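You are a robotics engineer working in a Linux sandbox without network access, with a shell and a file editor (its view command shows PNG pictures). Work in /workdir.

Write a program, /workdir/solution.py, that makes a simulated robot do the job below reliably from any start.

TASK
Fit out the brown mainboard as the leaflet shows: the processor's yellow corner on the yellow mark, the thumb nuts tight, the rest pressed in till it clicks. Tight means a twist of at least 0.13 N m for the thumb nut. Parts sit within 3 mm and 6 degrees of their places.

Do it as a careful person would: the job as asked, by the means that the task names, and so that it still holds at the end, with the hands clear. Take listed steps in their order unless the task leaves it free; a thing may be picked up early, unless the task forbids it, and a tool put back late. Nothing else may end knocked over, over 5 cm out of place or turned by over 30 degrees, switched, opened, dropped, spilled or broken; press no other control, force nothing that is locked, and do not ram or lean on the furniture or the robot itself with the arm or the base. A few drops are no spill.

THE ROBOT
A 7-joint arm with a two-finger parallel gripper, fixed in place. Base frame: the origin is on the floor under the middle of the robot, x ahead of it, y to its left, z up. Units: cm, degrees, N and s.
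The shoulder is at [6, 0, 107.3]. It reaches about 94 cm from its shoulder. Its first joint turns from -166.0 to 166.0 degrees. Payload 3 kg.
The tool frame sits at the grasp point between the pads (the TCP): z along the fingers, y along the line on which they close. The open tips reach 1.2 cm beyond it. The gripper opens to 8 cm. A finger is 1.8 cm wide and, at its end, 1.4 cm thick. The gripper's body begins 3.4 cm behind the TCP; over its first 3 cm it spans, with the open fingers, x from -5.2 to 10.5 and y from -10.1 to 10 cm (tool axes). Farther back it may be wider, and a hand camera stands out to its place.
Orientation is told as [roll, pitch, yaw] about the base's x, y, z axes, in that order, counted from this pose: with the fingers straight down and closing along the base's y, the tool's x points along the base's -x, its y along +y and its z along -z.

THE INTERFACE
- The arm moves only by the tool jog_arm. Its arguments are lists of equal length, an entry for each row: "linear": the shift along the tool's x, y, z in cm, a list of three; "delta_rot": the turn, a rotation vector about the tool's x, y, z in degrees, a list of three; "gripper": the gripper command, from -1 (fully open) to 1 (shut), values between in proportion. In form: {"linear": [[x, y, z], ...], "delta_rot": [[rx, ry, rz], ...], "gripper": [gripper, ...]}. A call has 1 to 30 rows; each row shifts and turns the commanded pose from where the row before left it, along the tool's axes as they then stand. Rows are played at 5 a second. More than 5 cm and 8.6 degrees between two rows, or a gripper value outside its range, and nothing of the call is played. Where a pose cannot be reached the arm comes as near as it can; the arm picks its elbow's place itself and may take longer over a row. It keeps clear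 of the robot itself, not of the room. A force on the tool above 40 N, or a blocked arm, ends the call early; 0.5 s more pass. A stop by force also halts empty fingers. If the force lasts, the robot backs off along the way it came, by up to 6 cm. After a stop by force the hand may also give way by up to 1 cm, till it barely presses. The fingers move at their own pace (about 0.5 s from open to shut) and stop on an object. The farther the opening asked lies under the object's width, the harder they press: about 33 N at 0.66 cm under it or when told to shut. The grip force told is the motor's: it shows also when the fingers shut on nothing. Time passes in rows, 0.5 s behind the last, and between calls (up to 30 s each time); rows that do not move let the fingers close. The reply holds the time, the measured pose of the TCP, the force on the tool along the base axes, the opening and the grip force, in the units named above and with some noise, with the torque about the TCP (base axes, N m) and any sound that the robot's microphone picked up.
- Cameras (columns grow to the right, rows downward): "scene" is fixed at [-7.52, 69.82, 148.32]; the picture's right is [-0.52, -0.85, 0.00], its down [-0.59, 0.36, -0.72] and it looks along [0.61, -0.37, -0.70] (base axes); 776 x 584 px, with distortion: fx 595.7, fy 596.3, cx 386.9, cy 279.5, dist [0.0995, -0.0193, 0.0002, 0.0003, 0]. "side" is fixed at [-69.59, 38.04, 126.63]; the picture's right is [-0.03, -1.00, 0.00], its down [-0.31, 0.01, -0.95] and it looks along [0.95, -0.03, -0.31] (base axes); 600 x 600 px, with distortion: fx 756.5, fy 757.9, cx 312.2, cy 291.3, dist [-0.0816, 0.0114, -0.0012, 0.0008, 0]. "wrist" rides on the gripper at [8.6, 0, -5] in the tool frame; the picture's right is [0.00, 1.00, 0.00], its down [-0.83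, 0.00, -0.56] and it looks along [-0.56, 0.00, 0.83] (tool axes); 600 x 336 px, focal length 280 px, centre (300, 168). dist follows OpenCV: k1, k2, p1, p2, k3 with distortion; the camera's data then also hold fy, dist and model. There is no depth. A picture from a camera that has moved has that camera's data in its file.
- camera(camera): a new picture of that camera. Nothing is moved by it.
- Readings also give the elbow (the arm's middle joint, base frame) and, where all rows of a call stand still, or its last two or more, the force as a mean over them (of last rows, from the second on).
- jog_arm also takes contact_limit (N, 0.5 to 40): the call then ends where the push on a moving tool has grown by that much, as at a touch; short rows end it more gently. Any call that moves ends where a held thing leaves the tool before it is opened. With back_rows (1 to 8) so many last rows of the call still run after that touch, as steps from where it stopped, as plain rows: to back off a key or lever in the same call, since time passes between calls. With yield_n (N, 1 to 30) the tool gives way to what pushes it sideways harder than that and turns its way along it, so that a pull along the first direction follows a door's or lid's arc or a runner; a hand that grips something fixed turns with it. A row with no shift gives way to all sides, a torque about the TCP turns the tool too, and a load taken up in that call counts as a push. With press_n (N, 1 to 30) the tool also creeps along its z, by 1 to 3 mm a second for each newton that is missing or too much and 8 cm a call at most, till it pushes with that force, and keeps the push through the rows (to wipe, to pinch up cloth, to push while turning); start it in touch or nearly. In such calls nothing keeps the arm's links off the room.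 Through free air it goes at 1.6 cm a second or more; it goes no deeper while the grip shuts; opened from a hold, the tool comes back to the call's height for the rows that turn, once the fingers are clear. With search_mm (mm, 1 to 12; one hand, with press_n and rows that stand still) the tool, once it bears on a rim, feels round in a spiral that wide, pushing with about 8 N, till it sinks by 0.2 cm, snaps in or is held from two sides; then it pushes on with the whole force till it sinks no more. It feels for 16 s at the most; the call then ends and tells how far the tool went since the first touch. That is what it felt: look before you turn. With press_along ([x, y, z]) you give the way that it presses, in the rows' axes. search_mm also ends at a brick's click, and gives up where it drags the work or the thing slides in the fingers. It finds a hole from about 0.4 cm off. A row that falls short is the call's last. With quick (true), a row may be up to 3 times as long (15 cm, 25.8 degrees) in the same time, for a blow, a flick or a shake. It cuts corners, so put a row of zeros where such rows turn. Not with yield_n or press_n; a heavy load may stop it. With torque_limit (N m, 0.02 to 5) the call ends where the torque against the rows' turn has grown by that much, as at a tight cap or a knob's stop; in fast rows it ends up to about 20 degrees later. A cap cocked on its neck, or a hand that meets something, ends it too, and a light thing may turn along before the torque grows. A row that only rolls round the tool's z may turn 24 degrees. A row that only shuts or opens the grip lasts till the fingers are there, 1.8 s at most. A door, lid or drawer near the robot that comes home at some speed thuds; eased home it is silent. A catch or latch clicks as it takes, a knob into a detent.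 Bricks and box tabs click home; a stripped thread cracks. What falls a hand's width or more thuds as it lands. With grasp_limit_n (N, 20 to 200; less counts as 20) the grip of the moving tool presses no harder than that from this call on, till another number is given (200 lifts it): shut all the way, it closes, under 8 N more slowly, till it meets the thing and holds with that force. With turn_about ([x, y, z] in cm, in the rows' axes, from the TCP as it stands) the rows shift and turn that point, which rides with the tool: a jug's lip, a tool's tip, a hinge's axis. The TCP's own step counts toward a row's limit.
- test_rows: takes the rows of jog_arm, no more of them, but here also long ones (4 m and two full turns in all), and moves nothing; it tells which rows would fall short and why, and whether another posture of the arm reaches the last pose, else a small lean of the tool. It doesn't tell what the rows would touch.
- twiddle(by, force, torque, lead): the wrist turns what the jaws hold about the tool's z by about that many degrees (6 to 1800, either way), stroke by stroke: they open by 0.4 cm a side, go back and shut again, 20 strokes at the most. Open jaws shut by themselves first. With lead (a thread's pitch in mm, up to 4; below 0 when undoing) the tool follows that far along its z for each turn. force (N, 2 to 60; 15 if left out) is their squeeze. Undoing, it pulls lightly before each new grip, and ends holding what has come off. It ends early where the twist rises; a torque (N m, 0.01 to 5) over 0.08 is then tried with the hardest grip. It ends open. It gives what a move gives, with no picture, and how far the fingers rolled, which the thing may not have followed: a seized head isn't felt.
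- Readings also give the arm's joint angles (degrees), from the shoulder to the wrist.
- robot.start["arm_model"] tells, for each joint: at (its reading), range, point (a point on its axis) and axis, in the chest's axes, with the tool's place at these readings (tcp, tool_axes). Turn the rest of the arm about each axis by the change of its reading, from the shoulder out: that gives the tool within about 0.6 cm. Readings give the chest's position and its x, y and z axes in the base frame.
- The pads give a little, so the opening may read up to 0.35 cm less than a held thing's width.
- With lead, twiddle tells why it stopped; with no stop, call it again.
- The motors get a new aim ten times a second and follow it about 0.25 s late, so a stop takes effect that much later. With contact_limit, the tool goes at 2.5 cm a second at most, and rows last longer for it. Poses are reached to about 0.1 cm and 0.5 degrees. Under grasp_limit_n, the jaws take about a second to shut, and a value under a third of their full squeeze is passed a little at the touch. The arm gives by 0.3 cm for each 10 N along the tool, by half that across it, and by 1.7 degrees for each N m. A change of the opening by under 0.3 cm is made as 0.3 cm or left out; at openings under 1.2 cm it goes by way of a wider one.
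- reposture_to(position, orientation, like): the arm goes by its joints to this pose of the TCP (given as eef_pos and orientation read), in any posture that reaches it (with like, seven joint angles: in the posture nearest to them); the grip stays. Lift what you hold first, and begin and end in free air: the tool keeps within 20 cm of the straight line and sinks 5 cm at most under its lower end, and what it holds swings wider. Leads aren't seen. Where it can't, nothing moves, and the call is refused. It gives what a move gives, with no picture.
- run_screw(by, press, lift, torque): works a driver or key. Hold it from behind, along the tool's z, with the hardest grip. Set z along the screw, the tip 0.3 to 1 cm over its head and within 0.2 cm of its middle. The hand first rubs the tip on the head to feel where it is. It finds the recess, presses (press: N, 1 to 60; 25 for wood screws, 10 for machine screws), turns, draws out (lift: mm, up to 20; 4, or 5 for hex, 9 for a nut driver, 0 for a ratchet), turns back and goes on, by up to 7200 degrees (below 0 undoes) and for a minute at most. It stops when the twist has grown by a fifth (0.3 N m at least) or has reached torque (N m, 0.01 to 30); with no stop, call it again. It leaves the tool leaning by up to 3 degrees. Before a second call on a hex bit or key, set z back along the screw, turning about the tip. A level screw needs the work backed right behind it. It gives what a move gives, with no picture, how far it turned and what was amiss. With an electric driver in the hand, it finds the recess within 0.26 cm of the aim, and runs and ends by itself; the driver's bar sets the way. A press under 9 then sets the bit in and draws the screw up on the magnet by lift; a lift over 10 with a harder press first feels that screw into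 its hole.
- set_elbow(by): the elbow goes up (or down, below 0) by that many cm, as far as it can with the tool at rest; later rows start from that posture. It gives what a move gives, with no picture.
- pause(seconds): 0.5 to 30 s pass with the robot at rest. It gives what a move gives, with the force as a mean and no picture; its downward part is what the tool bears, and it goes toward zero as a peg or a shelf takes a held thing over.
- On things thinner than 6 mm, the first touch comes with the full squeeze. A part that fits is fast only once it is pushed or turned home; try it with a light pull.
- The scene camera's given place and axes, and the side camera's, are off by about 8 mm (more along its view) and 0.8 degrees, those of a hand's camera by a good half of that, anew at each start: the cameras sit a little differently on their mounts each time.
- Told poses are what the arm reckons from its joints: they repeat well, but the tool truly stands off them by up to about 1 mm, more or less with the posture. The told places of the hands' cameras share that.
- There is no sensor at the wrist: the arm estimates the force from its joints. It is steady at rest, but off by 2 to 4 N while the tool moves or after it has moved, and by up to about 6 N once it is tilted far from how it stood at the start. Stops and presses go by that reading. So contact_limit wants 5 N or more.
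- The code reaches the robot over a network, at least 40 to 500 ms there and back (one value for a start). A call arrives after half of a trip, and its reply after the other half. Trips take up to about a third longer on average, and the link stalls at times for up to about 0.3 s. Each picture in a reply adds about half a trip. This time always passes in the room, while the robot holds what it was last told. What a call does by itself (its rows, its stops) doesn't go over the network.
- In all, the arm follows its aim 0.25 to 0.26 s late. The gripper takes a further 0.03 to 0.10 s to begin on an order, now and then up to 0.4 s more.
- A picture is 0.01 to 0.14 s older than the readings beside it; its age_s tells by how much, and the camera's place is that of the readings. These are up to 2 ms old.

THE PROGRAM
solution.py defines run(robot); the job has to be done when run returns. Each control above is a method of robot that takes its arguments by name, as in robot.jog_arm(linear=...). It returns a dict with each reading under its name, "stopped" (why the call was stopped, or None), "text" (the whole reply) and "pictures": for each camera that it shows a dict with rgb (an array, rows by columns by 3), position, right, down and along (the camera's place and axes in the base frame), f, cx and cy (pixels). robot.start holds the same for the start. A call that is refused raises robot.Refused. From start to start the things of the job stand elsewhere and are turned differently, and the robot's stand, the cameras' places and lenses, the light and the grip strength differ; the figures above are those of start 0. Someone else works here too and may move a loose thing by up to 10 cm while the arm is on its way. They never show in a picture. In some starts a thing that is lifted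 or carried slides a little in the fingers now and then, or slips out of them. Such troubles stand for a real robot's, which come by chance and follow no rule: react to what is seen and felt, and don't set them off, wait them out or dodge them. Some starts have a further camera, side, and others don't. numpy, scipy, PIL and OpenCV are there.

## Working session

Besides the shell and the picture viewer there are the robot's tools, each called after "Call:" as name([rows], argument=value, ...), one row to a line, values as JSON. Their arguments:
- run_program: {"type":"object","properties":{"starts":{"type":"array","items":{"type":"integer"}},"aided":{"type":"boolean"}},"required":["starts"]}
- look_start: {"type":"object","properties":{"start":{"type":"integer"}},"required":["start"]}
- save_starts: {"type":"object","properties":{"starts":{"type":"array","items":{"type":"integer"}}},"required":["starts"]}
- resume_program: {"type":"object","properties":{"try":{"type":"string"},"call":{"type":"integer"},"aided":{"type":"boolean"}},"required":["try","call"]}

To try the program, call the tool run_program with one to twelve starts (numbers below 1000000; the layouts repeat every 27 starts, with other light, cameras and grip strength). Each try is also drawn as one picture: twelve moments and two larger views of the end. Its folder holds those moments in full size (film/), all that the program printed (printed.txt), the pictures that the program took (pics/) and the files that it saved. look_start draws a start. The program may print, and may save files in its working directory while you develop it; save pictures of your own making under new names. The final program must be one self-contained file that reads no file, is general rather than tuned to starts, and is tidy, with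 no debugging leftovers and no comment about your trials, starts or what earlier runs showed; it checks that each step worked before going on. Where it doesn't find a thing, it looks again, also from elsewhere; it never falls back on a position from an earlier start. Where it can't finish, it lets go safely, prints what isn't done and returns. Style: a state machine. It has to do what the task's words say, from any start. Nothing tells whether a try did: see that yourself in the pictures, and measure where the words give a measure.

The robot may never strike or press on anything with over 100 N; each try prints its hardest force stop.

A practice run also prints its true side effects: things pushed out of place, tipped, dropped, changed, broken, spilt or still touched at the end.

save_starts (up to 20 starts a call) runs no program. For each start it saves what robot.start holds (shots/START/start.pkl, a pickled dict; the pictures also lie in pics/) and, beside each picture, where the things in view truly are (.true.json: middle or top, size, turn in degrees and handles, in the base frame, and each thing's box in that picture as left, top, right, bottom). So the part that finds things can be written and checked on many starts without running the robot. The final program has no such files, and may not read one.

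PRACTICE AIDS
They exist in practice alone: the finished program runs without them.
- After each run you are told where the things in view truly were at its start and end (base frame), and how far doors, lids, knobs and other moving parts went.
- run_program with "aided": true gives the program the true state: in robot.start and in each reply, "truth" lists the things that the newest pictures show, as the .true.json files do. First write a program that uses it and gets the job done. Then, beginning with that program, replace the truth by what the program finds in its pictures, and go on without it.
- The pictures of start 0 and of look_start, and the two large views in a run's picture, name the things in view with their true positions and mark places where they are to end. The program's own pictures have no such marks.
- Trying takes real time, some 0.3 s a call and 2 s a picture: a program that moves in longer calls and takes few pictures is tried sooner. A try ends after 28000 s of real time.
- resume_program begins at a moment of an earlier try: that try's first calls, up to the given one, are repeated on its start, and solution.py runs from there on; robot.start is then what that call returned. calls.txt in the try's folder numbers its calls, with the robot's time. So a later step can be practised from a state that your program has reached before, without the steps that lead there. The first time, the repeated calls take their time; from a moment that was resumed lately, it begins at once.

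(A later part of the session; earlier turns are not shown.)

```bash
cd /workdir && ls && wc -l src/* && cat build.sh && cat src/g_job.py
```

```text
__pycache__
ba.py
ba5.npy
board1.pkl
build.sh
cal.pkl
dbg.py
dev.py
e1.py
e2.py
e3.py
e4.py
ed.py
ex.sh
fake.py
found0.pkl
found1.pkl
found12.pkl
found13.pkl
found17.pkl
found18.pkl
found2.pkl
found22.pkl
found24.pkl
found26.pkl
found3.pkl
found7.pkl
frames.pkl
frames2.pkl
frames3.pkl
hand.py
meas.py
mk.py
models0.py
mont.py
par.sh
pics
rp.py
runs
seq.sh
shots
sift_cal.py
solution.py
src
src_v17
st.py
start0
sv.py
t1.py
t10.py
t11.py
t12.py
t13.py
t14.py
t15.py
t16.py
t17.py
t18.py
t19.py
t2.py
t20.py
t21.py
t22.py
t23.py
t24.py
t25.py
t26.py
t27.py
t28.py
t29.py
t3.py
t30.py
t31.py
t32.py
t33.py
t34.py
t35.py
t36.py
t37.py
t4.py
t40.py
t41.py
t42.py
t43.py
t5.py
t6.py
t7.py
t8.py
t9.py
tab.py
view
x1.py
x2.py
x3.py
x4.py
x5.py
xlib.py
   138 src/a_geom.py
   208 src/b_arm.py
   303 src/c_vision.py
   233 src/d_things.py
   365 src/e_plan.py
   255 src/f_find.py
   620 src/g_job.py
    69 src/z_dev.py
  2191 total
#!/bin/sh
cd /workdir; if [ "$1" = final ]; then cat src/[a-y]_*.py > solution.py; else cat src/[a-z]_*.py > solution.py; fi; python -m py_compile solution.py && wc -l solution.py


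# ---------------------------------------------------------------------------------------------
# The job, as a state machine
# ---------------------------------------------------------------------------------------------

TOUCH = 7.0                             # the force at which a careful move stops, in N
GENTLE = 4.0                            # the push that shows how deep a part goes by itself
FIRM = 28.0                             # the hardest push that a part is given
PULL = 28.0                             # the hardest pull
STROKES = 9                             # long turns of the wrist that run a nut down
TWISTS = (0, 9, -9, 20, -20, 35, -35)   # how far a part may have turned in the fingers
TORQUES = (0.16, 0.15, 0.14, 0.14)      # the twists that it is then tried with, in N m
PATIENCE = 7                            # how many setbacks a part may have
CLUTTER = Boxes.of([(-50, 46, -17, 17, TABLE, 5.4)])    # what parts may fill while they are not found
LAID = {PROCESSOR: 0.2, COOLER: 0.25, NUT: 0.72}        # parts without a click: how far above their seats they may stop
SLOTTED = {MEMORY: X, GRAPHICS: Y, NETWORK: Y}          # cards, and the way that their slots run
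NUDGES = (0.25, -0.25, 0.5, -0.5)                       # how far along its slot a card that sticks is tried
EASIEST_FIRST = [FAN, MEMORY, DRIVE, COOLER, SQUARE_SINK, NARROW_SINK, GRAPHICS, NETWORK, PROCESSOR, NUT, CELL]

# Views as (x, y) aimed at, distance, yaw and tilt.
TOUR = [((0, 0), 28, 0, 20), ((-8, 2), 17, -80, -20), ((-7, 3), 17, 0, 40), ((6, 0), 16, 0, -25),
        ((8, 0), 17, 80, -20), ((6, -3), 17, 170, 10)]
SURVEY = [((22, -1), 26, 90, 15), ((29, -1), 33, 0, 20), ((35, -1), 26, -90, 20),
          ((-25, -1), 26, -90, 15), ((-32, -1), 33, 0, 20), ((-37, -1), 26, 90, 20)]
SWEEP = [((x, y), 27, None, 15) for x, y in ((-46, -6), (-44, 10), (-28, 8), (-26, -8), (-6, -6), (-4, 10), (10, 8),
                                             (12, -8), (28, -8), (26, 10), (40, 8), (42, -6))]


class Job:
    """Each state is a method that does one step, checks it, and returns the state to go on with."""

    def __init__(self, robot):
        self.robot, self.arm = robot, Arm(robot)
        self.parts = [Part(kind) for kind in KINDS for _ in kind.seats]
        self.board = np.eye(4)          # where the board is now
        self.part = None                # the part being worked on
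        self.move = None                # the move planned for it
        self.way = None                 # from its grasp to where the hand comes in from
        self.grasp = None               # the tool in its frame while it is held
        self.clue = None                # a point near which it is looked for
        self.jams = 0                   # how often it has stuck on its way in, in this move

    def run(self):
        state = self.find_board
        while state:
            log("==", state.__name__, self.part.kind.name if self.part else "")
            state = state()

    # Moving

    @property
    def others(self):
        return [part for part in self.parts if part is not self.part]

    def obstacles(self, parts):
        return boxes_of(parts, FIXED + BOARD_BOXES.at(self.board))

    def surroundings(self):
        """All that the hand has to keep clear of on its way."""
        parts = self.parts if self.grasp is None else self.others
        unknown = self.grasp is None and any(part.pose is None for part in parts)
        return self.obstacles(parts) + CLUTTER if unknown and self.move is None else self.obstacles(parts)

    def travel(self, end):
        """Takes the hand, and what it holds, over everything to a pose. True if it got there."""
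        arm = self.arm
        load = None if self.grasp is None else self.part.kind.body.at(inverse(self.grasp))
        for again in (False, True):
            if again:
                self.go_home()
            path = route(arm, end, self.surroundings(), load)
            stopped = SHORT if path is None else arm.play(path)
            if stopped or gap(arm.tool, end)[0] > 1: log("travel failed", path is None, stopped, end, arm.tool, arm.reply["joint angles"])
            if stopped != SHORT:
                break
        return not stopped and gap(arm.tool, end)[0] < 1

    def go_home(self):
        """Brings the arm into its plain posture, with the hand high over the mat."""
        place = np.array([np.clip(self.arm.shoulder[0], -20, 20), -6, 28])
        home = pose(place, tool_axes(heading(place - self.arm.shoulder) - 45))
        if max(gap(self.arm.tool, home)) > 3:
            self.arm.unwind(home)

    def descend(self, end, way):
        """Comes in on a pose in stages, each of which corrects the one before. True if it got there."""
        in_line = np.linalg.norm(np.cross((self.arm.tool - end)[:3, 3], unit(way))) < 0.15
        for distance in (np.linalg.norm(way), 2.0, 0.8, 0.0)[int(in_line):]:
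            if self.arm.move(shifted(end, unit(way) * distance), contact_limit=TOUCH):
                break
        return gap(self.arm.tool, end)[0] < 0.3

    def let_go(self, place):
        """Opens the fingers round the part, which stands in that pose, and backs away from it."""
        arm = self.arm
        arm.ease()
        arm.set_fingers(openings(arm.width + 0.1)[1])
        self.part.pose, self.grasp = place, None
        arm.shift(way_out(arm, arm.tool, self.part.boxes, self.obstacles(self.others)), 1.5)

    # Looking

    def view_of(self, target, distance, yaw=None, tilt=0.0, others=()):
        """A list with a new view of the target, or an empty one."""
        self.move, self.arm.opening = None, FULL_OPENING
        end = viewpoint(self.arm, target, distance, self.surroundings(), yaw, tilt, others)
        return [self.arm.look()] if end is not None and self.travel(end) else []

    def views_from(self, wishes):
        return [view for aim, *wish in wishes for view in self.view_of(np.array([*aim, 0.0]), *wish)]

    def views_around(self, target, distance, count):
        views = []
        for _ in range(count):
            views += self.view_of(target, distance, others=views)
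        return views

    def sight(self, views, hints=(), near=None):
        """The likeliest sighting of the part; it may also be in a free holder."""
        kind = self.part.kind
        taken = [other.pose for other in self.others if other.kind is kind and other.pose is not None]
        free = [pose(place) for place in kind.holders if all(gap(pose(place), other)[0] > 1 for other in taken)]
        sighting = Search(kind, views, self.others, near).best([*hints, *(Sighting(place, True) for place in free)])
        log("sight", sighting, view=views, shape=kind.shape)
        return sighting

    def note(self, sighting, views, examined):
        """Takes a sighting for the part's place if it is sure, which is returned."""
        part = self.part
        part.pose, self.clue = sighting.pose if sighting.sure else None, sighting.pose[:3, 3]
        part.flat, part.views, part.examined, part.seat = sighting.flat, views, examined, None
        return sighting.sure

    def board_in(self, view, place):
        """The board's pose as a view has it, with the part in that place; None if it isn't about where it was."""
        blockers = boxes_of(self.others + [Part(self.part.kind, place)]).grown(0.15)
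        fits = [fit_edges(BOARD, self.board, [view], slack, reaches=reaches, blockers=blockers) for slack, reaches in
                (([0.12, 0.12, 0.12, 0.05, 0.05, 0.1], (4, 2)), ([0.6, 0.6, 0.1, 0.05, 0.05, 2], (20, 12, 6, 3, 2)))]
        fit = fits[1] if fits[1].support > fits[0].support + 0.1 else fits[0]
        log("board", fit, self.board, fits[0].support, fits[1].support, view=view, shape=BOARD)
        if fit.support < 0.3 and fit.count > 100:
            return None
        if fit is fits[1] or gap(fit.pose, self.board)[0] > 0.2:
            self.shift_board(fit.pose)
        return fit.pose

    def shift_board(self, place):
        """Takes note that the board, with all that is on it, has slid to a pose."""
        place = pose(place[:3, 3] * [1, 1, 0], turn(Z * heading(place[:3, 0])))
        for part in self.parts:
            if part.seat is not None:
                part.pose = place @ inverse(self.board) @ part.pose
        self.board = place

    def check_grasp(self, view):
        """Measures how the part sits in the fingers, where it may have slid or turned. True if it is there."""
        arm, kind, tool = self.arm, self.part.kind, self.arm.tool
        if arm.width < max(0.1, self.move.width - 0.5):
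            return False
        expected = tool @ inverse(self.grasp)
        fit = fit_edges(kind.shape, expected, [view], [0.15, 0.08, 0.1, 0.3, 0.3, 0.3], tool[:3, :3])
        first = fit
        if fit.support < 0.8:
            down, slack = -retreat(tool) @ tool[:3, :3], [0.3, 0.08, 0.3, 0.5 + np.hypot(*self.move.skew), 6, 0.5]
            rivals = [(fit.support + 0.2, fit)]
            for slide, angle in itertools.product(np.r_[np.outer([0, 0.5, 1.1], down), [0.6 * X, -0.6 * X]], TWISTS):
                change = pose(0.5 * Z + slide) @ about(Y, angle) @ pose(-0.5 * Z)
                rival = fit_edges(kind.shape, tool @ change @ inverse(self.grasp), [view], slack, tool[:3, :3])
                doubt = np.dot(gap(rival.pose, expected), [0.03, 0.004]) + 0.1 * (rival.count < 0.6 * fit.count)
                rivals.append((rival.support - doubt, rival))
            fit = max(rivals, key=lambda entry: entry[0])[1]
        log("in hand", fit, expected, int(fit is not first), first.support, arm.width, view=view, shape=kind.shape)
        if fit.support > 0.3:
            self.grasp = inverse(fit.pose) @ tool
        return True

    def check_fins(self, view):
        """Makes sure that a held part with fins is the way round it was taken to be. If not, its pose is set right."""
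        part, move, place = self.part, self.move, self.arm.tool @ inverse(self.grasp)
        change = inverse(place) @ Search(part.kind, [view], []).by_fins(place, 0.25)
        if gap(part.kind.nearest(change, np.eye(4)), np.eye(4))[1] < 10:
            return True
        log("fins", change)
        self.grasp, move.grasp = inverse(change) @ self.grasp, inverse(change) @ move.grasp
        part.pose, move.start, move.end = part.pose @ change, move.start @ change, move.end @ change
        return False

    def setback(self, state):
        """Counts a step that didn't work, and goes on with that state while there is patience left."""
        self.part.setbacks += 1
        return state if self.part.setbacks <= PATIENCE else self.give_up

    # States: finding things

    def find_board(self):
        """Spots the board in the scene camera's picture, and then from above."""
        arm = self.arm
        for _ in range(2):
            data = self.robot.camera(camera="scene")["pictures"]["scene"]
            for guess in spot_board(View(data, told_pose(data)), (45, 0), 70, np.arange(69.0, 82, 3))[:3]:
                arm.frame = shifted(guess, 4 * Z)
                for view in self.view_of(0 * Z, 32, 0, 20):
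                    view.pose = arm.frame @ view.pose
                    near = spot_board(view, guess[:3, 3], 28, guess[2, 3] + np.arange(-7.5, 8, 1.5))[0]
                    view.pose = inverse(near) @ view.pose
                    arm.gains = white_balance([view])
                    view.image *= arm.gains
                    fit = fit_edges(BOARD, self.board, [view], [2, 2, 2, 0.02, 0.02, 3], reaches=(16, 12, 8, 4, 2))
                    log("board", fit)
                    if fit.support > 0.45:
                        arm.frame = near @ fit.pose
                        return self.calibrate
        return self.give_up

    def calibrate(self):
        """Measures the board's pose and the wrist camera's true place from several sides."""
        arm = self.arm
        views = self.views_from(TOUR)
        if len(views) < 3:
            return self.give_up
        fit = fit_edges(BOARD, self.board, views, [2, 2, 2, 0.02, 0.02, 3] + [0.5] * 6, reaches=(16, 12, 8, 4, 2, 2))
        log("calibrated", fit, len(views), fit.mount[:3, 3], rotvec(fit.mount[:3, :3]))
        arm.frame, arm.mount = arm.frame @ fit.pose, arm.mount @ fit.mount
        return self.survey if fit.support > 0.4 else self.give_up

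    def survey(self):
        """Finds the parts on both sides of the board."""
        views = self.views_from(SURVEY)
        for self.part in sorted(self.parts, key=lambda part: EASIEST_FIRST.index(part.kind)):
            self.note(self.sight(views), views, False)
        for self.part in self.parts:
            if self.part.pose is None:
                self.look_closely(self.sight(self.part.views), self.part.views)
        return self.choose

    def look_closely(self, sighting, views):
        """Checks a sighting from near by. True if the part is found."""
        views = self.views_around(sighting.pose[:3, 3], 13 + self.part.kind.radius, 2) + views
        return self.note(self.sight(views, [sighting], self.part.pose), views, True)

    def examine(self):
        """Measures a part that doesn't rest squarely."""
        found = self.look_closely(Sighting(self.part.pose, self.part.flat), self.part.views)
        return self.choose if found else self.setback(self.search)

    def search(self):
        """Looks for the part near the clue, and then all over the bench."""
        part = self.part
        last = [] if part.pose is None else [Sighting(part.pose, part.flat)]
        part.pose = part.seat = None
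        for place in ([] if self.clue is None else [self.clue]) + [None]:
            views = self.views_from(SWEEP) if place is None else self.views_around(place * [1, 1, 0], 25, 3)
            if self.look_closely(self.sight(views, last), views):
                return self.choose
< truncated lines 365-423 >
...her] + near)
        return self.put_aside(near) if part.examined else self.examine

    def put_aside(self, parts):
        """Plans a move out of the way for the first of these parts that has one."""
        for self.part in [part for part in parts if not part.moved_aside]:
            part = self.part
            if part.flat or part.examined or self.look_closely(Sighting(part.pose), part.views):
                self.move = self.plan(self.others, aside=True)
                if np.isfinite(self.move.cost):
                    return self.approach
        return self.choose

    # States: moving a part

    def approach(self):
        """Goes to just short of the grasp, and makes sure that the part is where it was seen."""
        arm, part, move = self.arm, self.part, self.move
        arm.opening = openings(move.width, move.skew)[0]
        self.way = way_out(arm, move.tool, part.boxes, self.obstacles(self.others))
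        if not self.travel(shifted(move.tool, self.way)):
            part.failed.append(move.tool)
            return self.setback(self.examine)
        view = arm.look()
        here = Search(part.kind, [view], self.others).confirm(part.pose, part.flat)
        log("hover", here, part.pose, view=view, shape=part.kind.shape)
        self.clue = part.pose[:3, 3]
        if not here.sure and not (part.examined and here.support + here.colour > 0.6):
            part.failed.append(move.tool)
            return self.setback(self.search)
        best = Search(part.kind, [view] + part.views, self.others, here.pose).best([here])
        place = part.kind.nearest(best.pose, move.start)
        log("hover2", best, part.pose)
        if gap(place, move.start)[0] > 0.6 or gap(place, move.start)[1] > 12:
            self.note(best, [view] + part.views, False)
            return self.setback(self.search if part.pose is None else self.examine)
        if part.flat and best.flat:
            place = part.kind.nearest(here.pose, move.start)
        part.pose = move.start = self.true_to(place, move.start)
        return self.take

    def true_to(self, place, planned):
        """A measured pose, but for a round part without the turn about its axis, which tells nothing."""
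        axis, count = self.part.kind.turns
        if count < 8:
            return place
        return pose(place[:3, 3], turn(swing(planned[:3, :3] @ axis, place[:3, :3] @ axis)) @ planned[:3, :3])

    def take(self):
        """Takes the part and lifts it."""
        arm, part, move = self.arm, self.part, self.move
        if self.descend(move.tool, self.way):
            arm.set_fingers(0.0)
            log("shut", arm.width, move.width, arm.force, inverse(move.tool) @ arm.tool)
            if abs(arm.width - move.width) < 0.45 + np.hypot(*move.skew) / 25 and arm.width > 0.1:
                grasp = inverse(move.start) @ askew(arm.tool, *np.negative(move.skew))
                self.grasp = grasp @ pose(Y * (inverse(grasp) @ move.grasp)[1, 3])
                part.seat, self.jams = None, 0
                return self.lift
            arm.set_fingers(openings(move.width, move.skew)[0])
        log("missed", inverse(move.tool) @ arm.tool, arm.force)
        part.failed.append(move.tool)
        arm.shift(self.way)
        return self.setback(self.search)

    def lift(self):
        """Lifts the part, unless it is stuck fast."""
        arm, part, move = self.arm, self.part, self.move
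        arm.ease()
        if part.kind is MEMORY and part.flat and move.skew[0]:
            self.draw_out()
        top = shifted(arm.tool, 2.5 * Z)
        for _ in range(3):
            if not arm.move(top, 0.3, contact_limit=PULL) or arm.width < 0.1:
                break
        log("lifted", inverse(top) @ arm.tool, arm.force, arm.width)
        if arm.width < 0.1:
            return self.dropped
        if gap(arm.tool, top)[0] < 1.5:
            return self.carry
        self.let_go(move.start)
        part.failed.append(move.tool)
        part.setbacks += PATIENCE // 2
        return self.setback(self.search)

    def draw_out(self):
        """Raises a stick over its holder's end stop, and draws it lengthwise out of the far cheeks. Held askew it
        binds there, so the hand gives way sideways, and squares up as far as its reach allows."""
        arm, move = self.arm, self.move
        start, twist = arm.tool, move.skew[0]
        along, across = move.start[:3, :2].T * np.sign(move.grasp[0, 3])
        for _ in range(24):
            gone = (arm.tool - start)[:3, 3]
            if gone @ along > 2.5 or arm.width < 0.1 or abs(arm.force[2]) > PULL:
                break
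            step = 0.2 * Z if gone[2] < 1.2 else 0.4 * along
            aim = shifted(arm.tool, step + 1.2 * SIDE_GIVE * across * (arm.force @ across))
            undone = np.sign(twist) * np.clip(5 * arm.spare_reach(aim) + 0.8, 0, min(abs(twist), 2))
            arm.move(askew(aim, -undone, 0))
            twist -= undone
            log("drawn", gone, twist, arm.force, arm.width)

    def carry(self):
        """Brings the part over its goal, and measures both there."""
        arm, part, move = self.arm, self.part, self.move
        entry = part.kind.entry if move.role == "seat" else 0.0
        arrived = self.travel(shifted(move.end, Z * (entry + 1.5)) @ self.grasp)
        view = arm.look()
        planned = arm.tool @ inverse(self.grasp)
        if not self.check_grasp(view):
            return self.dropped
        self.grasp = inverse(self.true_to(arm.tool @ inverse(self.grasp), planned)) @ arm.tool
        if not arrived:
            self.jams += 1
            arm.shift(2 * Z)
            return self.setback(self.carry if self.jams < 2 else self.take_back)
        distance, angle = gap(arm.tool @ inverse(self.grasp), planned)
        if distance > 0.5 or angle > 5:
            if self.hand_fits():
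                return self.setback(self.carry)
            if part.kind.rests:
                return self.setback(self.take_back)
            self.grasp = move.grasp     # its slot will turn it back in the fingers
        if not self.check_fins(view) and move.role == "seat":
            return self.setback(self.take_back)
        if move.role != "seat":
            return self.set_down
        seat = self.seat_at(move.end)
        twin = inverse(self.board @ pose(seat)) @ move.end
        board = self.board_in(view, arm.tool @ inverse(self.grasp))
        if board is None:
            return self.setback(self.take_back)
        move.end = board @ pose(seat) @ part.kind.nearest(np.eye(4), twin)
        return self.insert

    def seat_at(self, place):
        return min(self.part.kind.seats, key=lambda seat: np.linalg.norm(apply(self.board, seat) - place[:3, 3]))

    def hand_fits(self):
        """Whether the hand can bring the part to its goal as it holds it now."""
        tools, obstacles = (self.move.end @ self.grasp)[None], self.obstacles(self.others)
        room = least_room(HAND_BOXES + finger_boxes(self.arm.width, self.arm.width + 0.7), tools, obstacles, 1)
        return room[0] > -0.1 and np.isfinite(arm_cost(self.arm, tools, obstacles)[0])

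    def take_back(self):
        """Turns the move into one that puts the part down again."""
        self.part.failed.append(self.move.end @ self.move.grasp)
        self.move.end = Planner(self.arm, self.part, self.others, self.board).put_down(self.grasp, self.move.width)
        self.move.role = "start"
        return self.carry

    def dropped(self):
        """The fingers are empty: the part is to be looked for under them."""
        self.clue, self.grasp = self.arm.tool[:3, 3], None
        return self.setback(self.search)

    def height(self):
        """How far the held part is above its goal."""
        return (self.arm.tool @ inverse(self.grasp) - self.move.end)[2, 3]

    def lower(self, entry):
        """Lowers the part towards its goal till it meets something."""
        tool = self.move.end @ self.grasp
        for height in (entry + 0.8, entry + 0.4, entry + 0.15, entry - 0.15, -0.35):
            if self.arm.move(shifted(tool, Z * height), 0.2 if height < entry else 1.0, contact_limit=TOUCH):
                break
        log("lowered", inverse(self.move.end) @ self.arm.tool @ inverse(self.grasp), self.arm.force, self.arm.clicked)

    def set_down(self):
        """Stands the part on the mat, and sees how it has come to rest."""
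        part, move = self.part, self.move
        self.lower(0.0)
        if self.arm.width < 0.1:
            return self.dropped
        self.let_go(move.end)
        part.moved_aside = True
        views = [self.arm.look()]
        found = self.note(Search(part.kind, views, self.others).confirm(move.end, True), views, False)
        if move.role == "start":
            return self.refind_board
        return self.choose if found else self.search

    def insert(self):
        """Sets the part into its seat, and presses it home if it is of those that click."""
        arm, kind = self.arm, self.part.kind
        arm.clicked = False
        self.lower(kind.entry)
        arm.push(GENTLE)
        if self.jams and not arm.clicked and self.height() > LAID.get(kind, kind.entry - 0.2):
            arm.play([arm.tool] * 30, press_n=10, search_mm=2 + self.jams, press_along=(-arm.tool[2, :3]).tolist())
            log("felt", arm.reply["text"][-200:], self.height())
        if kind not in LAID:
            arm.push(FIRM)
        for offset in NUDGES if kind in SLOTTED else ():
            if not arm.clicked and self.height() > kind.entry - 0.3 and arm.width > 0.1:
                self.nudge(self.move.end[:3, :3] @ SLOTTED[kind] * offset)
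        log("pushed", inverse(self.move.end) @ arm.tool @ inverse(self.grasp), arm.force, arm.clicked)
        if arm.width < 0.1:
            return self.dropped
        if arm.clicked or self.height() < LAID.get(kind, 0.55 if kind in SLOTTED else 0.3) or self.jams and not kind.rests:
            return self.release
        self.jams += 1
        arm.ease()
        arm.shift(Z * (kind.entry + 1.5 - self.height()), 0.8)
        return self.setback(self.carry if self.jams < 3 else self.take_back)

    def nudge(self, offset):
        """Pushes again a little off the aim, as for a part of which one end has caught on its slot."""
        arm = self.arm
        arm.ease()
        aim = shifted(self.move.end @ self.grasp, offset + Z * (self.height() + 0.25))
        for _ in range(2):
            arm.move(aim, 0.15, contact_limit=TOUCH + 3)
        log("nudged", offset, inverse(self.move.end) @ arm.tool @ inverse(self.grasp), arm.force)
        arm.push(FIRM)

    def release(self):
        """Lets go of the part on its seat, and checks by sight that it sits there."""
        arm, part, move = self.arm, self.part, self.move
        part.seat = self.seat_at(move.end)
        self.let_go(shifted(move.end, Z * 0.54 * (part.kind is NUT)))
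        if arm.clicked and part.kind not in LAID:
            part.done = True
            return self.choose
        if not self.sits(arm.look()):
            self.clue = part.pose[:3, 3]
            return self.setback(self.search)
        if part.kind is NUT:
            return self.tighten
        part.done = part.kind in LAID
        return self.choose if part.done else self.press

    def sits(self, view):
        """Whether a view shows the part on its seat. Its pose is set to what is seen."""
        part = self.part
        board = self.board_in(view, part.pose)
        seat = part.kind.nearest((self.board if board is None else board) @ pose(part.seat), part.pose)
        fit = max((fit_edges(part.kind.shape, part.pose, [view], [0.2, 0.2, 0.1, 2, 2, 3], reaches=(reach, 4, 2),
                             blockers=boxes_of(self.others)) for reach in (4, 10)), key=lambda fit: fit.support)
        log("sits", fit, seat, view=view, shape=part.kind.shape)
        part.pose = self.true_to(fit.pose, seat)
        off, angle = (part.pose - seat)[:3, 3], gap(part.pose, seat)[1]
        return fit.support > 0.35 and np.hypot(*off[:2]) < 0.25 and off[2] < LAID.get(part.kind, 0.5) + 0.1 and angle < 5

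    def press(self):
        """Presses a part that hasn't clicked yet with the tips of the shut fingers."""
        arm, part = self.arm, self.part
        self.clue = part.pose[:3, 3]
        tool = upright_over(arm, apply(part.pose, part.kind.push) + TIP * Z, 0.0, self.obstacles(self.others))
        arm.opening = 0.0
        if tool is not None and self.travel(shifted(tool, 2.5 * Z)):
            arm.move(shifted(tool, -0.4 * Z), 0.3, contact_limit=TOUCH)
            arm.push(FIRM + 4)
            log("pressed", inverse(tool) @ arm.tool, arm.force, arm.clicked)
            arm.ease()
            arm.shift(HOVER * Z)
        if not arm.clicked:
            return self.setback(self.search)
        part.pose, part.done = part.kind.nearest(self.board @ pose(part.seat), part.pose), True
        return self.choose

    def tighten(self):
        """Runs the nut down its stud with long strokes of the wrist, and tries its twist."""
        arm, part = self.arm, self.part
        seat = apply(self.board, part.seat)
        self.clue, arm.opening = seat, 2.7
        middle = heading(seat - arm.shoulder) - (arm.kinematics.low[6] + arm.kinematics.high[6]) / 2 - 90
        tool = pose([*part.pose[:2, 3], 5.3], tool_axes(middle + 120))
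        if not (self.travel(shifted(tool, 3 * Z)) and self.descend(tool, 3 * Z)):
            arm.shift(HOVER * Z)
            return self.setback(self.search)
        for _ in range(STROKES):
            rolls = np.r_[0, 0, np.arange(1, 11), [10] * 3, np.arange(9, -1, -1)] * 23.9
            stopped = arm.play([tool @ about(Z, roll) for roll in rolls], [2.7] + [0.0] * 13 + [2.7] * 11)
            if stopped:
                break
        arm.move(tool @ about(Z, 120))
        tight = False
        for torque in TORQUES:
            tight = tight or "torque asked for" in (arm.call("twiddle", by=900, lead=0.8, torque=torque, force=40) or "")
        log("twiddle", tight, arm.reply["text"][-110:])
        arm.set_fingers(2.7)
        arm.shift(HOVER * Z)
        part.pose = pose(seat)
        part.done = self.sits(arm.look()) and tight
        return self.choose if part.done else self.setback(self.search)

    # States: the end

    def finish(self):
        self.arm.shift(12 * Z)
        print("The board is fitted out.")

    def give_up(self):
        """Puts down what is held, takes the hand away, and tells what is left."""
        if self.grasp is not None:
            self.take_back()
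            if not self.travel(shifted(self.move.end, 1.5 * Z) @ self.grasp):
                self.go_home()
            self.arm.shift(Z * (TABLE - self.arm.tool[2, 3]), 0.4, contact_limit=TOUCH)
            self.let_go(self.arm.tool @ inverse(self.grasp))
        self.arm.shift(10 * Z)
        print("Not done:", ", ".join(part.kind.name for part in self.parts if not part.done))


def run(robot):
    Job(robot).run()
```

```bash
cd /workdir && sed -n 222,300p src/g_job.py && cat src/b_arm.py
```

```text
        fit = fit_edges(BOARD, self.board, views, [2, 2, 2, 0.02, 0.02, 3] + [0.5] * 6, reaches=(16, 12, 8, 4, 2, 2))
        log("calibrated", fit, len(views), fit.mount[:3, 3], rotvec(fit.mount[:3, :3]))
        arm.frame, arm.mount = arm.frame @ fit.pose, arm.mount @ fit.mount
        return self.survey if fit.support > 0.4 else self.give_up

    def survey(self):
        """Finds the parts on both sides of the board."""
        views = self.views_from(SURVEY)
        for self.part in sorted(self.parts, key=lambda part: EASIEST_FIRST.index(part.kind)):
            self.note(self.sight(views), views, False)
        for self.part in self.parts:
            if self.part.pose is None:
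                self.look_closely(self.sight(self.part.views), self.part.views)
        return self.choose

    def look_closely(self, sighting, views):
        """Checks a sighting from near by. True if the part is found."""
        views = self.views_around(sighting.pose[:3, 3], 13 + self.part.kind.radius, 2) + views
        return self.note(self.sight(views, [sighting], self.part.pose), views, True)

    def examine(self):
        """Measures a part that doesn't rest squarely."""
        found = self.look_closely(Sighting(self.part.pose, self.part.flat), self.part.views)
        return self.choose if found else self.setback(self.search)

    def search(self):
        """Looks for the part near the clue, and then all over the bench."""
        part = self.part
        last = [] if part.pose is None else [Sighting(part.pose, part.flat)]
        part.pose = part.seat = None
        for place in ([] if self.clue is None else [self.clue]) + [None]:
            views = self.views_from(SWEEP) if place is None else self.views_around(place * [1, 1, 0], 25, 3)
            if self.look_closely(self.sight(views, last), views):
                return self.choose
        return self.setback(self.uncover)

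    def uncover(self):
        """Puts aside a part that leans on something, as that may be the one that is missing."""
        leaning = [part for part in self.others if part.pose is not None and part.seat is None and not part.flat]
        return self.put_aside(sorted(leaning, key=lambda part: -part.kind.radius))

    def refind_board(self):
        """Finds the board again after it has been moved."""
        views = self.views_around(self.board[:3, 3], 30, 2)
        blockers = boxes_of([part for part in self.parts if part.seat is None])
        guesses = [self.board] + [guess for view in views for guess in spot_board(view, self.board[:3, 3], 30, [0.0])[:1]]
        fits = [fit_edges(BOARD, guess, views, [2, 2, 0.05, 0.02, 0.02, 4], reaches=(12, 8, 4, 2), blockers=blockers)
                for guess in guesses if views]
        if fits:
            self.shift_board(max(fits, key=lambda fit: fit.support).pose)
        return self.choose

    # States: planning

    def free_seats(self, kind):
        return [seat for seat in kind.seats if all(other.seat != seat for other in self.others)]

    def plan(self, others, aside=False):
        move = Planner(self.arm, self.part, others, self.board, aside).next_move(self.free_seats(self.part.kind))
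        log("plan", self.part.kind.name, move)
        return move

    def choose(self):
        """Picks the next part in the leaflet's order, and plans its move."""
        steps = [[part for part in self.parts if part.kind in step and not part.done] for step in STEPS]
        waiting = next(filter(None, steps), None)
        if waiting is None:
            return self.finish
        waiting.sort(key=lambda part: (part.pose is None, KINDS.index(part.kind),
                                       0 if part.pose is None else -np.linalg.norm(part.pose[:3, 3] - self.arm.shoulder)))
        unseen = [part for part in self.parts if part.pose is None and not part.setbacks]
        for self.part in unseen + waiting:
            part = self.part
            if part.pose is None:
                self.clue = np.array(part.kind.holders[0]) if part.kind.holders else None
                return self.search
            if not part.flat and not part.examined:
                return self.examine
            self.move = self.plan(self.others)

# ---------------------------------------------------------------------------------------------
# The arm
# ---------------------------------------------------------------------------------------------

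CAMERA_MOUNT = pose([8.62, 0.0, -5.04], np.array([[0, 1, 0], [-0.8268, 0, -0.5626], [-0.5626, 0, 0.8268]]).T)
FULL_OPENING = 8.0
TIP = 1.2                               # how far the finger tips reach beyond the TCP
SHORT = "out of reach"                  # how a reply tells that a row fell short
SIDE_GIVE, AXIAL_GIVE = 0.012, 0.022    # a little less than the arm gives for each newton


def finger_boxes(opening, widest=0.0):
    """The fingers at an opening, or all that they sweep between it and a wider one."""
    near, far = opening / 2, max(opening, widest) / 2
    return Boxes.of([(-w, w, side * (near + a), side * (far + b), z0, z1) for side in (1, -1)
                     for w, a, b, z0, z1 in ((0.9, 0, 1.4, -0.7, TIP), (1.0, 0.8, 2.0, -1.7, -0.7),
                                             (1.1, 1.2, 2.65, -3.4, -1.7))])


HAND_BOXES = Boxes.of([
    (-2.1, 2.1, -10.2, 10.2, -5.5, -3.4), (-2.7, 2.7, -10.2, 10.2, -10.5, -5.5),      # body
    (-5.25, -2.7, -2.5, 2.5, -8.0, -4.1), (2.7, 8.0, -0.7, 0.7, -9.8, -6.4),          # back block, stalk
    (-4.5, 4.5, -9.0, 4.5, -15.0, -10.5), (-5.0, 5.0, -5.0, 5.0, -27.0, -15.0),       # flange, wrist
]) + Boxes.of([(-1.3, 1.3, -1.3, 1.3, -2.4, 0.0)]).at(CAMERA_MOUNT)


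class Kinematics:
    """Inverse kinematics from the arm's model, for many poses at once (base frame)."""

    def __init__(self, start):
        model = start["arm_model"]
        chest = pose(start["chest position"], np.array(start["chest axes"]).T)
        self.at = np.array(model["at"], float)
        self.low, self.high = np.array(model["range"], float).T + [[5], [-5]]
        self.low[3] = 36.0              # straighter than this, the elbow gains no reach
        self.points = apply(chest, model["point"])
        self.axes = unit(np.array(model["axis"]) @ chest[:3, :3].T)
        self.tool = chest @ pose(model["tcp"], turn(rotvec(np.array(model["tool_axes"]).T)))
        self.shoulder = self.points[0]
        self.wrist = apply(inverse(self.tool), self.points[5])      # in the tool's frame
        self.span = np.linalg.norm(self.forward(self.low[None])[1][0, 5] - self.shoulder)

    def forward(self, joints):
        """The tool's poses, and each joint's point and axis."""
        t = np.tile(np.eye(4), (len(joints), 1, 1))
        points, axes = [], []
        for k, (point, axis) in enumerate(zip(self.points, self.axes)):
            points.append(t[:, :3, :3] @ point + t[:, :3, 3])
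            axes.append(t[:, :3, :3] @ axis)
            r = turn((joints[:, k] - self.at[k])[:, None] * axis)
            t = t @ pose(point - r @ point, r)
        return t @ self.tool, np.stack(points, 1), np.stack(axes, 1)

    def solve(self, tools):
        """Joint angles with the elbow up, whether they reach the poses, and the joints' points."""
        azimuth = heading(tools[:, :3, 3] - self.shoulder)
        roll = (azimuth - split_axes(tools[:, :3, :3])[1] + 225) % 360 - 225
        joints = np.tile([0, 30.0, 0, 100, 0, 50, 0], (len(tools), 1))
        joints[:, 0], joints[:, 6] = azimuth, roll
        for step in range(22):
            reached, points, axes = self.forward(joints)
            error = np.c_[tools[:, :3, 3] - reached[:, :3, 3],
                          20 * np.radians(rotvec(tools[:, :3, :3] @ reached[:, :3, :3].transpose(0, 2, 1)))]
            jacobian = np.concatenate([np.cross(axes, reached[:, None, :3, 3] - points), 20 * axes], 2)
            jacobian = jacobian * np.array([1, 1, 0.5, 1, 1, 1, 1])[:, None]
            square = jacobian.transpose(0, 2, 1) @ jacobian + np.eye(6) * (20.0 if step < 4 else 0.5)
            change = np.degrees(jacobian @ np.linalg.solve(square, error[..., None]))[..., 0]
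            change *= [1, 1, 0.5, 1, 1, 1, 1] / np.maximum(1, np.abs(change).max(1, keepdims=True) / 25)
            joints = np.clip(joints + change, self.low, self.high)
        return joints, np.linalg.norm(error, axis=1) < 0.1, points


def split_axes(axes):
    """Tool axes as a lean from straight down (rotation vector) that follows a yaw."""
    lean = swing(np.broadcast_to(-Z, axes[..., 2].shape), axes[..., 2])
    upright = np.swapaxes(turn(lean), -1, -2) @ axes
    return lean, heading(-upright[..., 0])


class Arm:
    """Moves the tool to poses in the board's frame and keeps the latest readings. Every move is counted
    from the measured pose, so that it also makes up for what the move before it missed."""

    def __init__(self, robot):
        self.robot = robot
        self.kinematics = Kinematics(robot.start)
        self.frame = np.eye(4)          # the board's frame in the base frame
        self.mount = np.eye(4)          # the true wrist camera in the told one
        self.gains = np.ones(3)         # its white balance
        self.bias = np.zeros(3)         # what the TCP's reading lacks against the camera's
        self.opening = FULL_OPENING
        self.reply = robot.start
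        self.clicked = False            # a click has been heard since this was last cleared

    @property
    def tool(self):
        axes = Rotation.from_euler("xyz", self.reply["orientation"], degrees=True).as_matrix() @ DOWN
        return inverse(self.frame) @ pose(np.array(self.reply["eef_pos"]) + self.bias, axes)

    @property
    def shoulder(self):
        return apply(inverse(self.frame), self.kinematics.shoulder)

    @property
    def width(self):
        return self.reply["grip_width"]

    @property
    def force(self):
        return np.array(self.reply["contact_force"]) @ self.frame[:3, :3]

    def call(self, name, **arguments):
        """Returns why the call was stopped or refused, or None."""
        try:
            self.reply = getattr(self.robot, name)(**arguments)
        except self.robot.Refused as refusal:
            return f"refused: {refusal}"
        self.clicked |= bool(re.search("heard:.*(snap|click)", self.reply["text"]))
        return self.reply["stopped"] or (SHORT if SHORT in self.reply["text"] else None)

    def solve(self, tools):
        joints, reached, points = self.kinematics.solve(self.frame @ tools.reshape(-1, 4, 4))
        return joints, reached, apply(inverse(self.frame), points)

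    def spare_reach(self, tools):
        """How much farther from the shoulder the wrist could be at these poses."""
        wrist, to_shoulder = self.kinematics.wrist, self.shoulder - tools[..., :3, 3]
        along = np.sum(to_shoulder * tools[..., :3, 2], -1)
        beside = np.sqrt(np.sum(to_shoulder ** 2, -1) - along ** 2)
        return self.kinematics.span - np.hypot(along - wrist[2], beside - np.hypot(*wrist[:2]))

    def line(self, start, end, step=4.5, angle=8.0):
        """Poses from start to end, turning the way that the last joint's range allows."""
        ends = np.array([start, end])
        lean, yaw = split_axes(ends[:, :3, :3])
        if gap(start, end)[1] < 20 and np.linalg.norm((start - end)[:2, 3]) < 8:
            yaw[1] = yaw[0] + (yaw[1] - yaw[0] + 180) % 360 - 180
        else:
            azimuth = heading(ends[:, :3, 3] - self.shoulder)
            azimuth[1] = azimuth[0] + (azimuth[1] - azimuth[0] + 180) % 360 - 180
            rolls = self.solve(ends)[0][:, 6]
            if gap(start, self.tool)[1] < 1:
                rolls[0] = self.reply["joint angles"][6]
            yaw += 360 * np.round((azimuth - rolls - yaw) / 360)
        turned = 1.12 * np.hypot(np.linalg.norm(lean[1] - lean[0]), yaw[1] - yaw[0])
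        count = max(1, int(np.ceil(max(gap(start, end)[0] / step, turned / angle) - 1e-6)))
        s = np.arange(1, count + 1)[:, None] / count
        axes = turn(lean[0] + s * (lean[1] - lean[0])) @ turn(Z * (yaw[0] + s * (yaw[1] - yaw[0]))) @ DOWN
        return list(pose(start[:3, 3] + s * (end[:3, 3] - start[:3, 3]), axes))

    def play(self, poses, openings=None, **options):
        """Runs through the poses, one a row. Returns why the arm stopped early, or None."""
        poses = np.array([self.tool] + poses)
        steps = inverse(poses[:-1]) @ poses[1:]
        commands = np.clip(1 - 2 * np.array(openings or [self.opening] * len(steps)) / FULL_OPENING, -1, 1)
        for rows in np.split(np.arange(len(steps)), range(30, len(steps), 30)):
            stopped = self.call("jog_arm", linear=steps[rows, :3, 3].round(5).tolist(), gripper=commands[rows].tolist(),
                                delta_rot=rotvec(steps[rows, :3, :3]).round(4).tolist(), **options)
            if stopped:
                return stopped
        return None

    def move(self, end, step=4.5, **options):
        return self.play(self.line(self.tool, end, step) + [end], **options)

    def shift(self, by, step=4.5, **options):
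        return self.move(shifted(self.tool, by), step, **options)

    def unwind(self, home):
        """Raises the tool to the height of a pose, and goes there by the joints, into the arm's plain posture."""
        for _ in range(8):
            if self.tool[2, 3] < home[2, 3] - 1:
                self.shift(Z * (home - self.tool)[2, 3])
        if self.tool[2, 3] > home[2, 3] - 8:
            aim = self.frame @ home
            angles = Rotation.from_matrix(aim[:3, :3] @ DOWN.T).as_euler("xyz", degrees=True)
            self.call("reposture_to", position=aim[:3, 3].tolist(), orientation=angles.tolist(),
                      like=self.solve(home)[0][0].tolist())

    def set_fingers(self, opening):
        self.opening = opening
        return self.play([self.tool] * 2)

    def push(self, most):
        """Presses straight down in small steps, giving way sideways, till a click comes or the force is spent."""
        for _ in range(16):
            force = self.force
            if self.clicked or force[2] > most:
                break
            self.shift(np.r_[SIDE_GIVE * force[:2], -np.clip(0.02 * (most + 3 - force[2]), 0.08, 0.25)])

    def ease(self):
        """Takes the load off the tool, so that it doesn't spring when it lets go."""
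        for _ in range(4):
            if np.linalg.norm(self.force) > 6:
                self.shift(self.force * [SIDE_GIVE, SIDE_GIVE, AXIAL_GIVE])

    def look(self):
        """The wrist camera's view. Its told place is finer than the TCP's reading, and sets that right."""
        data = self.robot.camera(camera="wrist")["pictures"]["wrist"]
        self.bias = (told_pose(data) @ inverse(CAMERA_MOUNT))[:3, 3] - self.reply["eef_pos"]
        camera = inverse(self.frame) @ told_pose(data) @ self.mount
        return View(data, camera, self.gains, finger_boxes(self.width).grown(0.1).at(self.tool))


def told_pose(data):
    return pose(data["position"], turn(rotvec(np.array([data["right"], data["down"], data["along"]]).T)))
```

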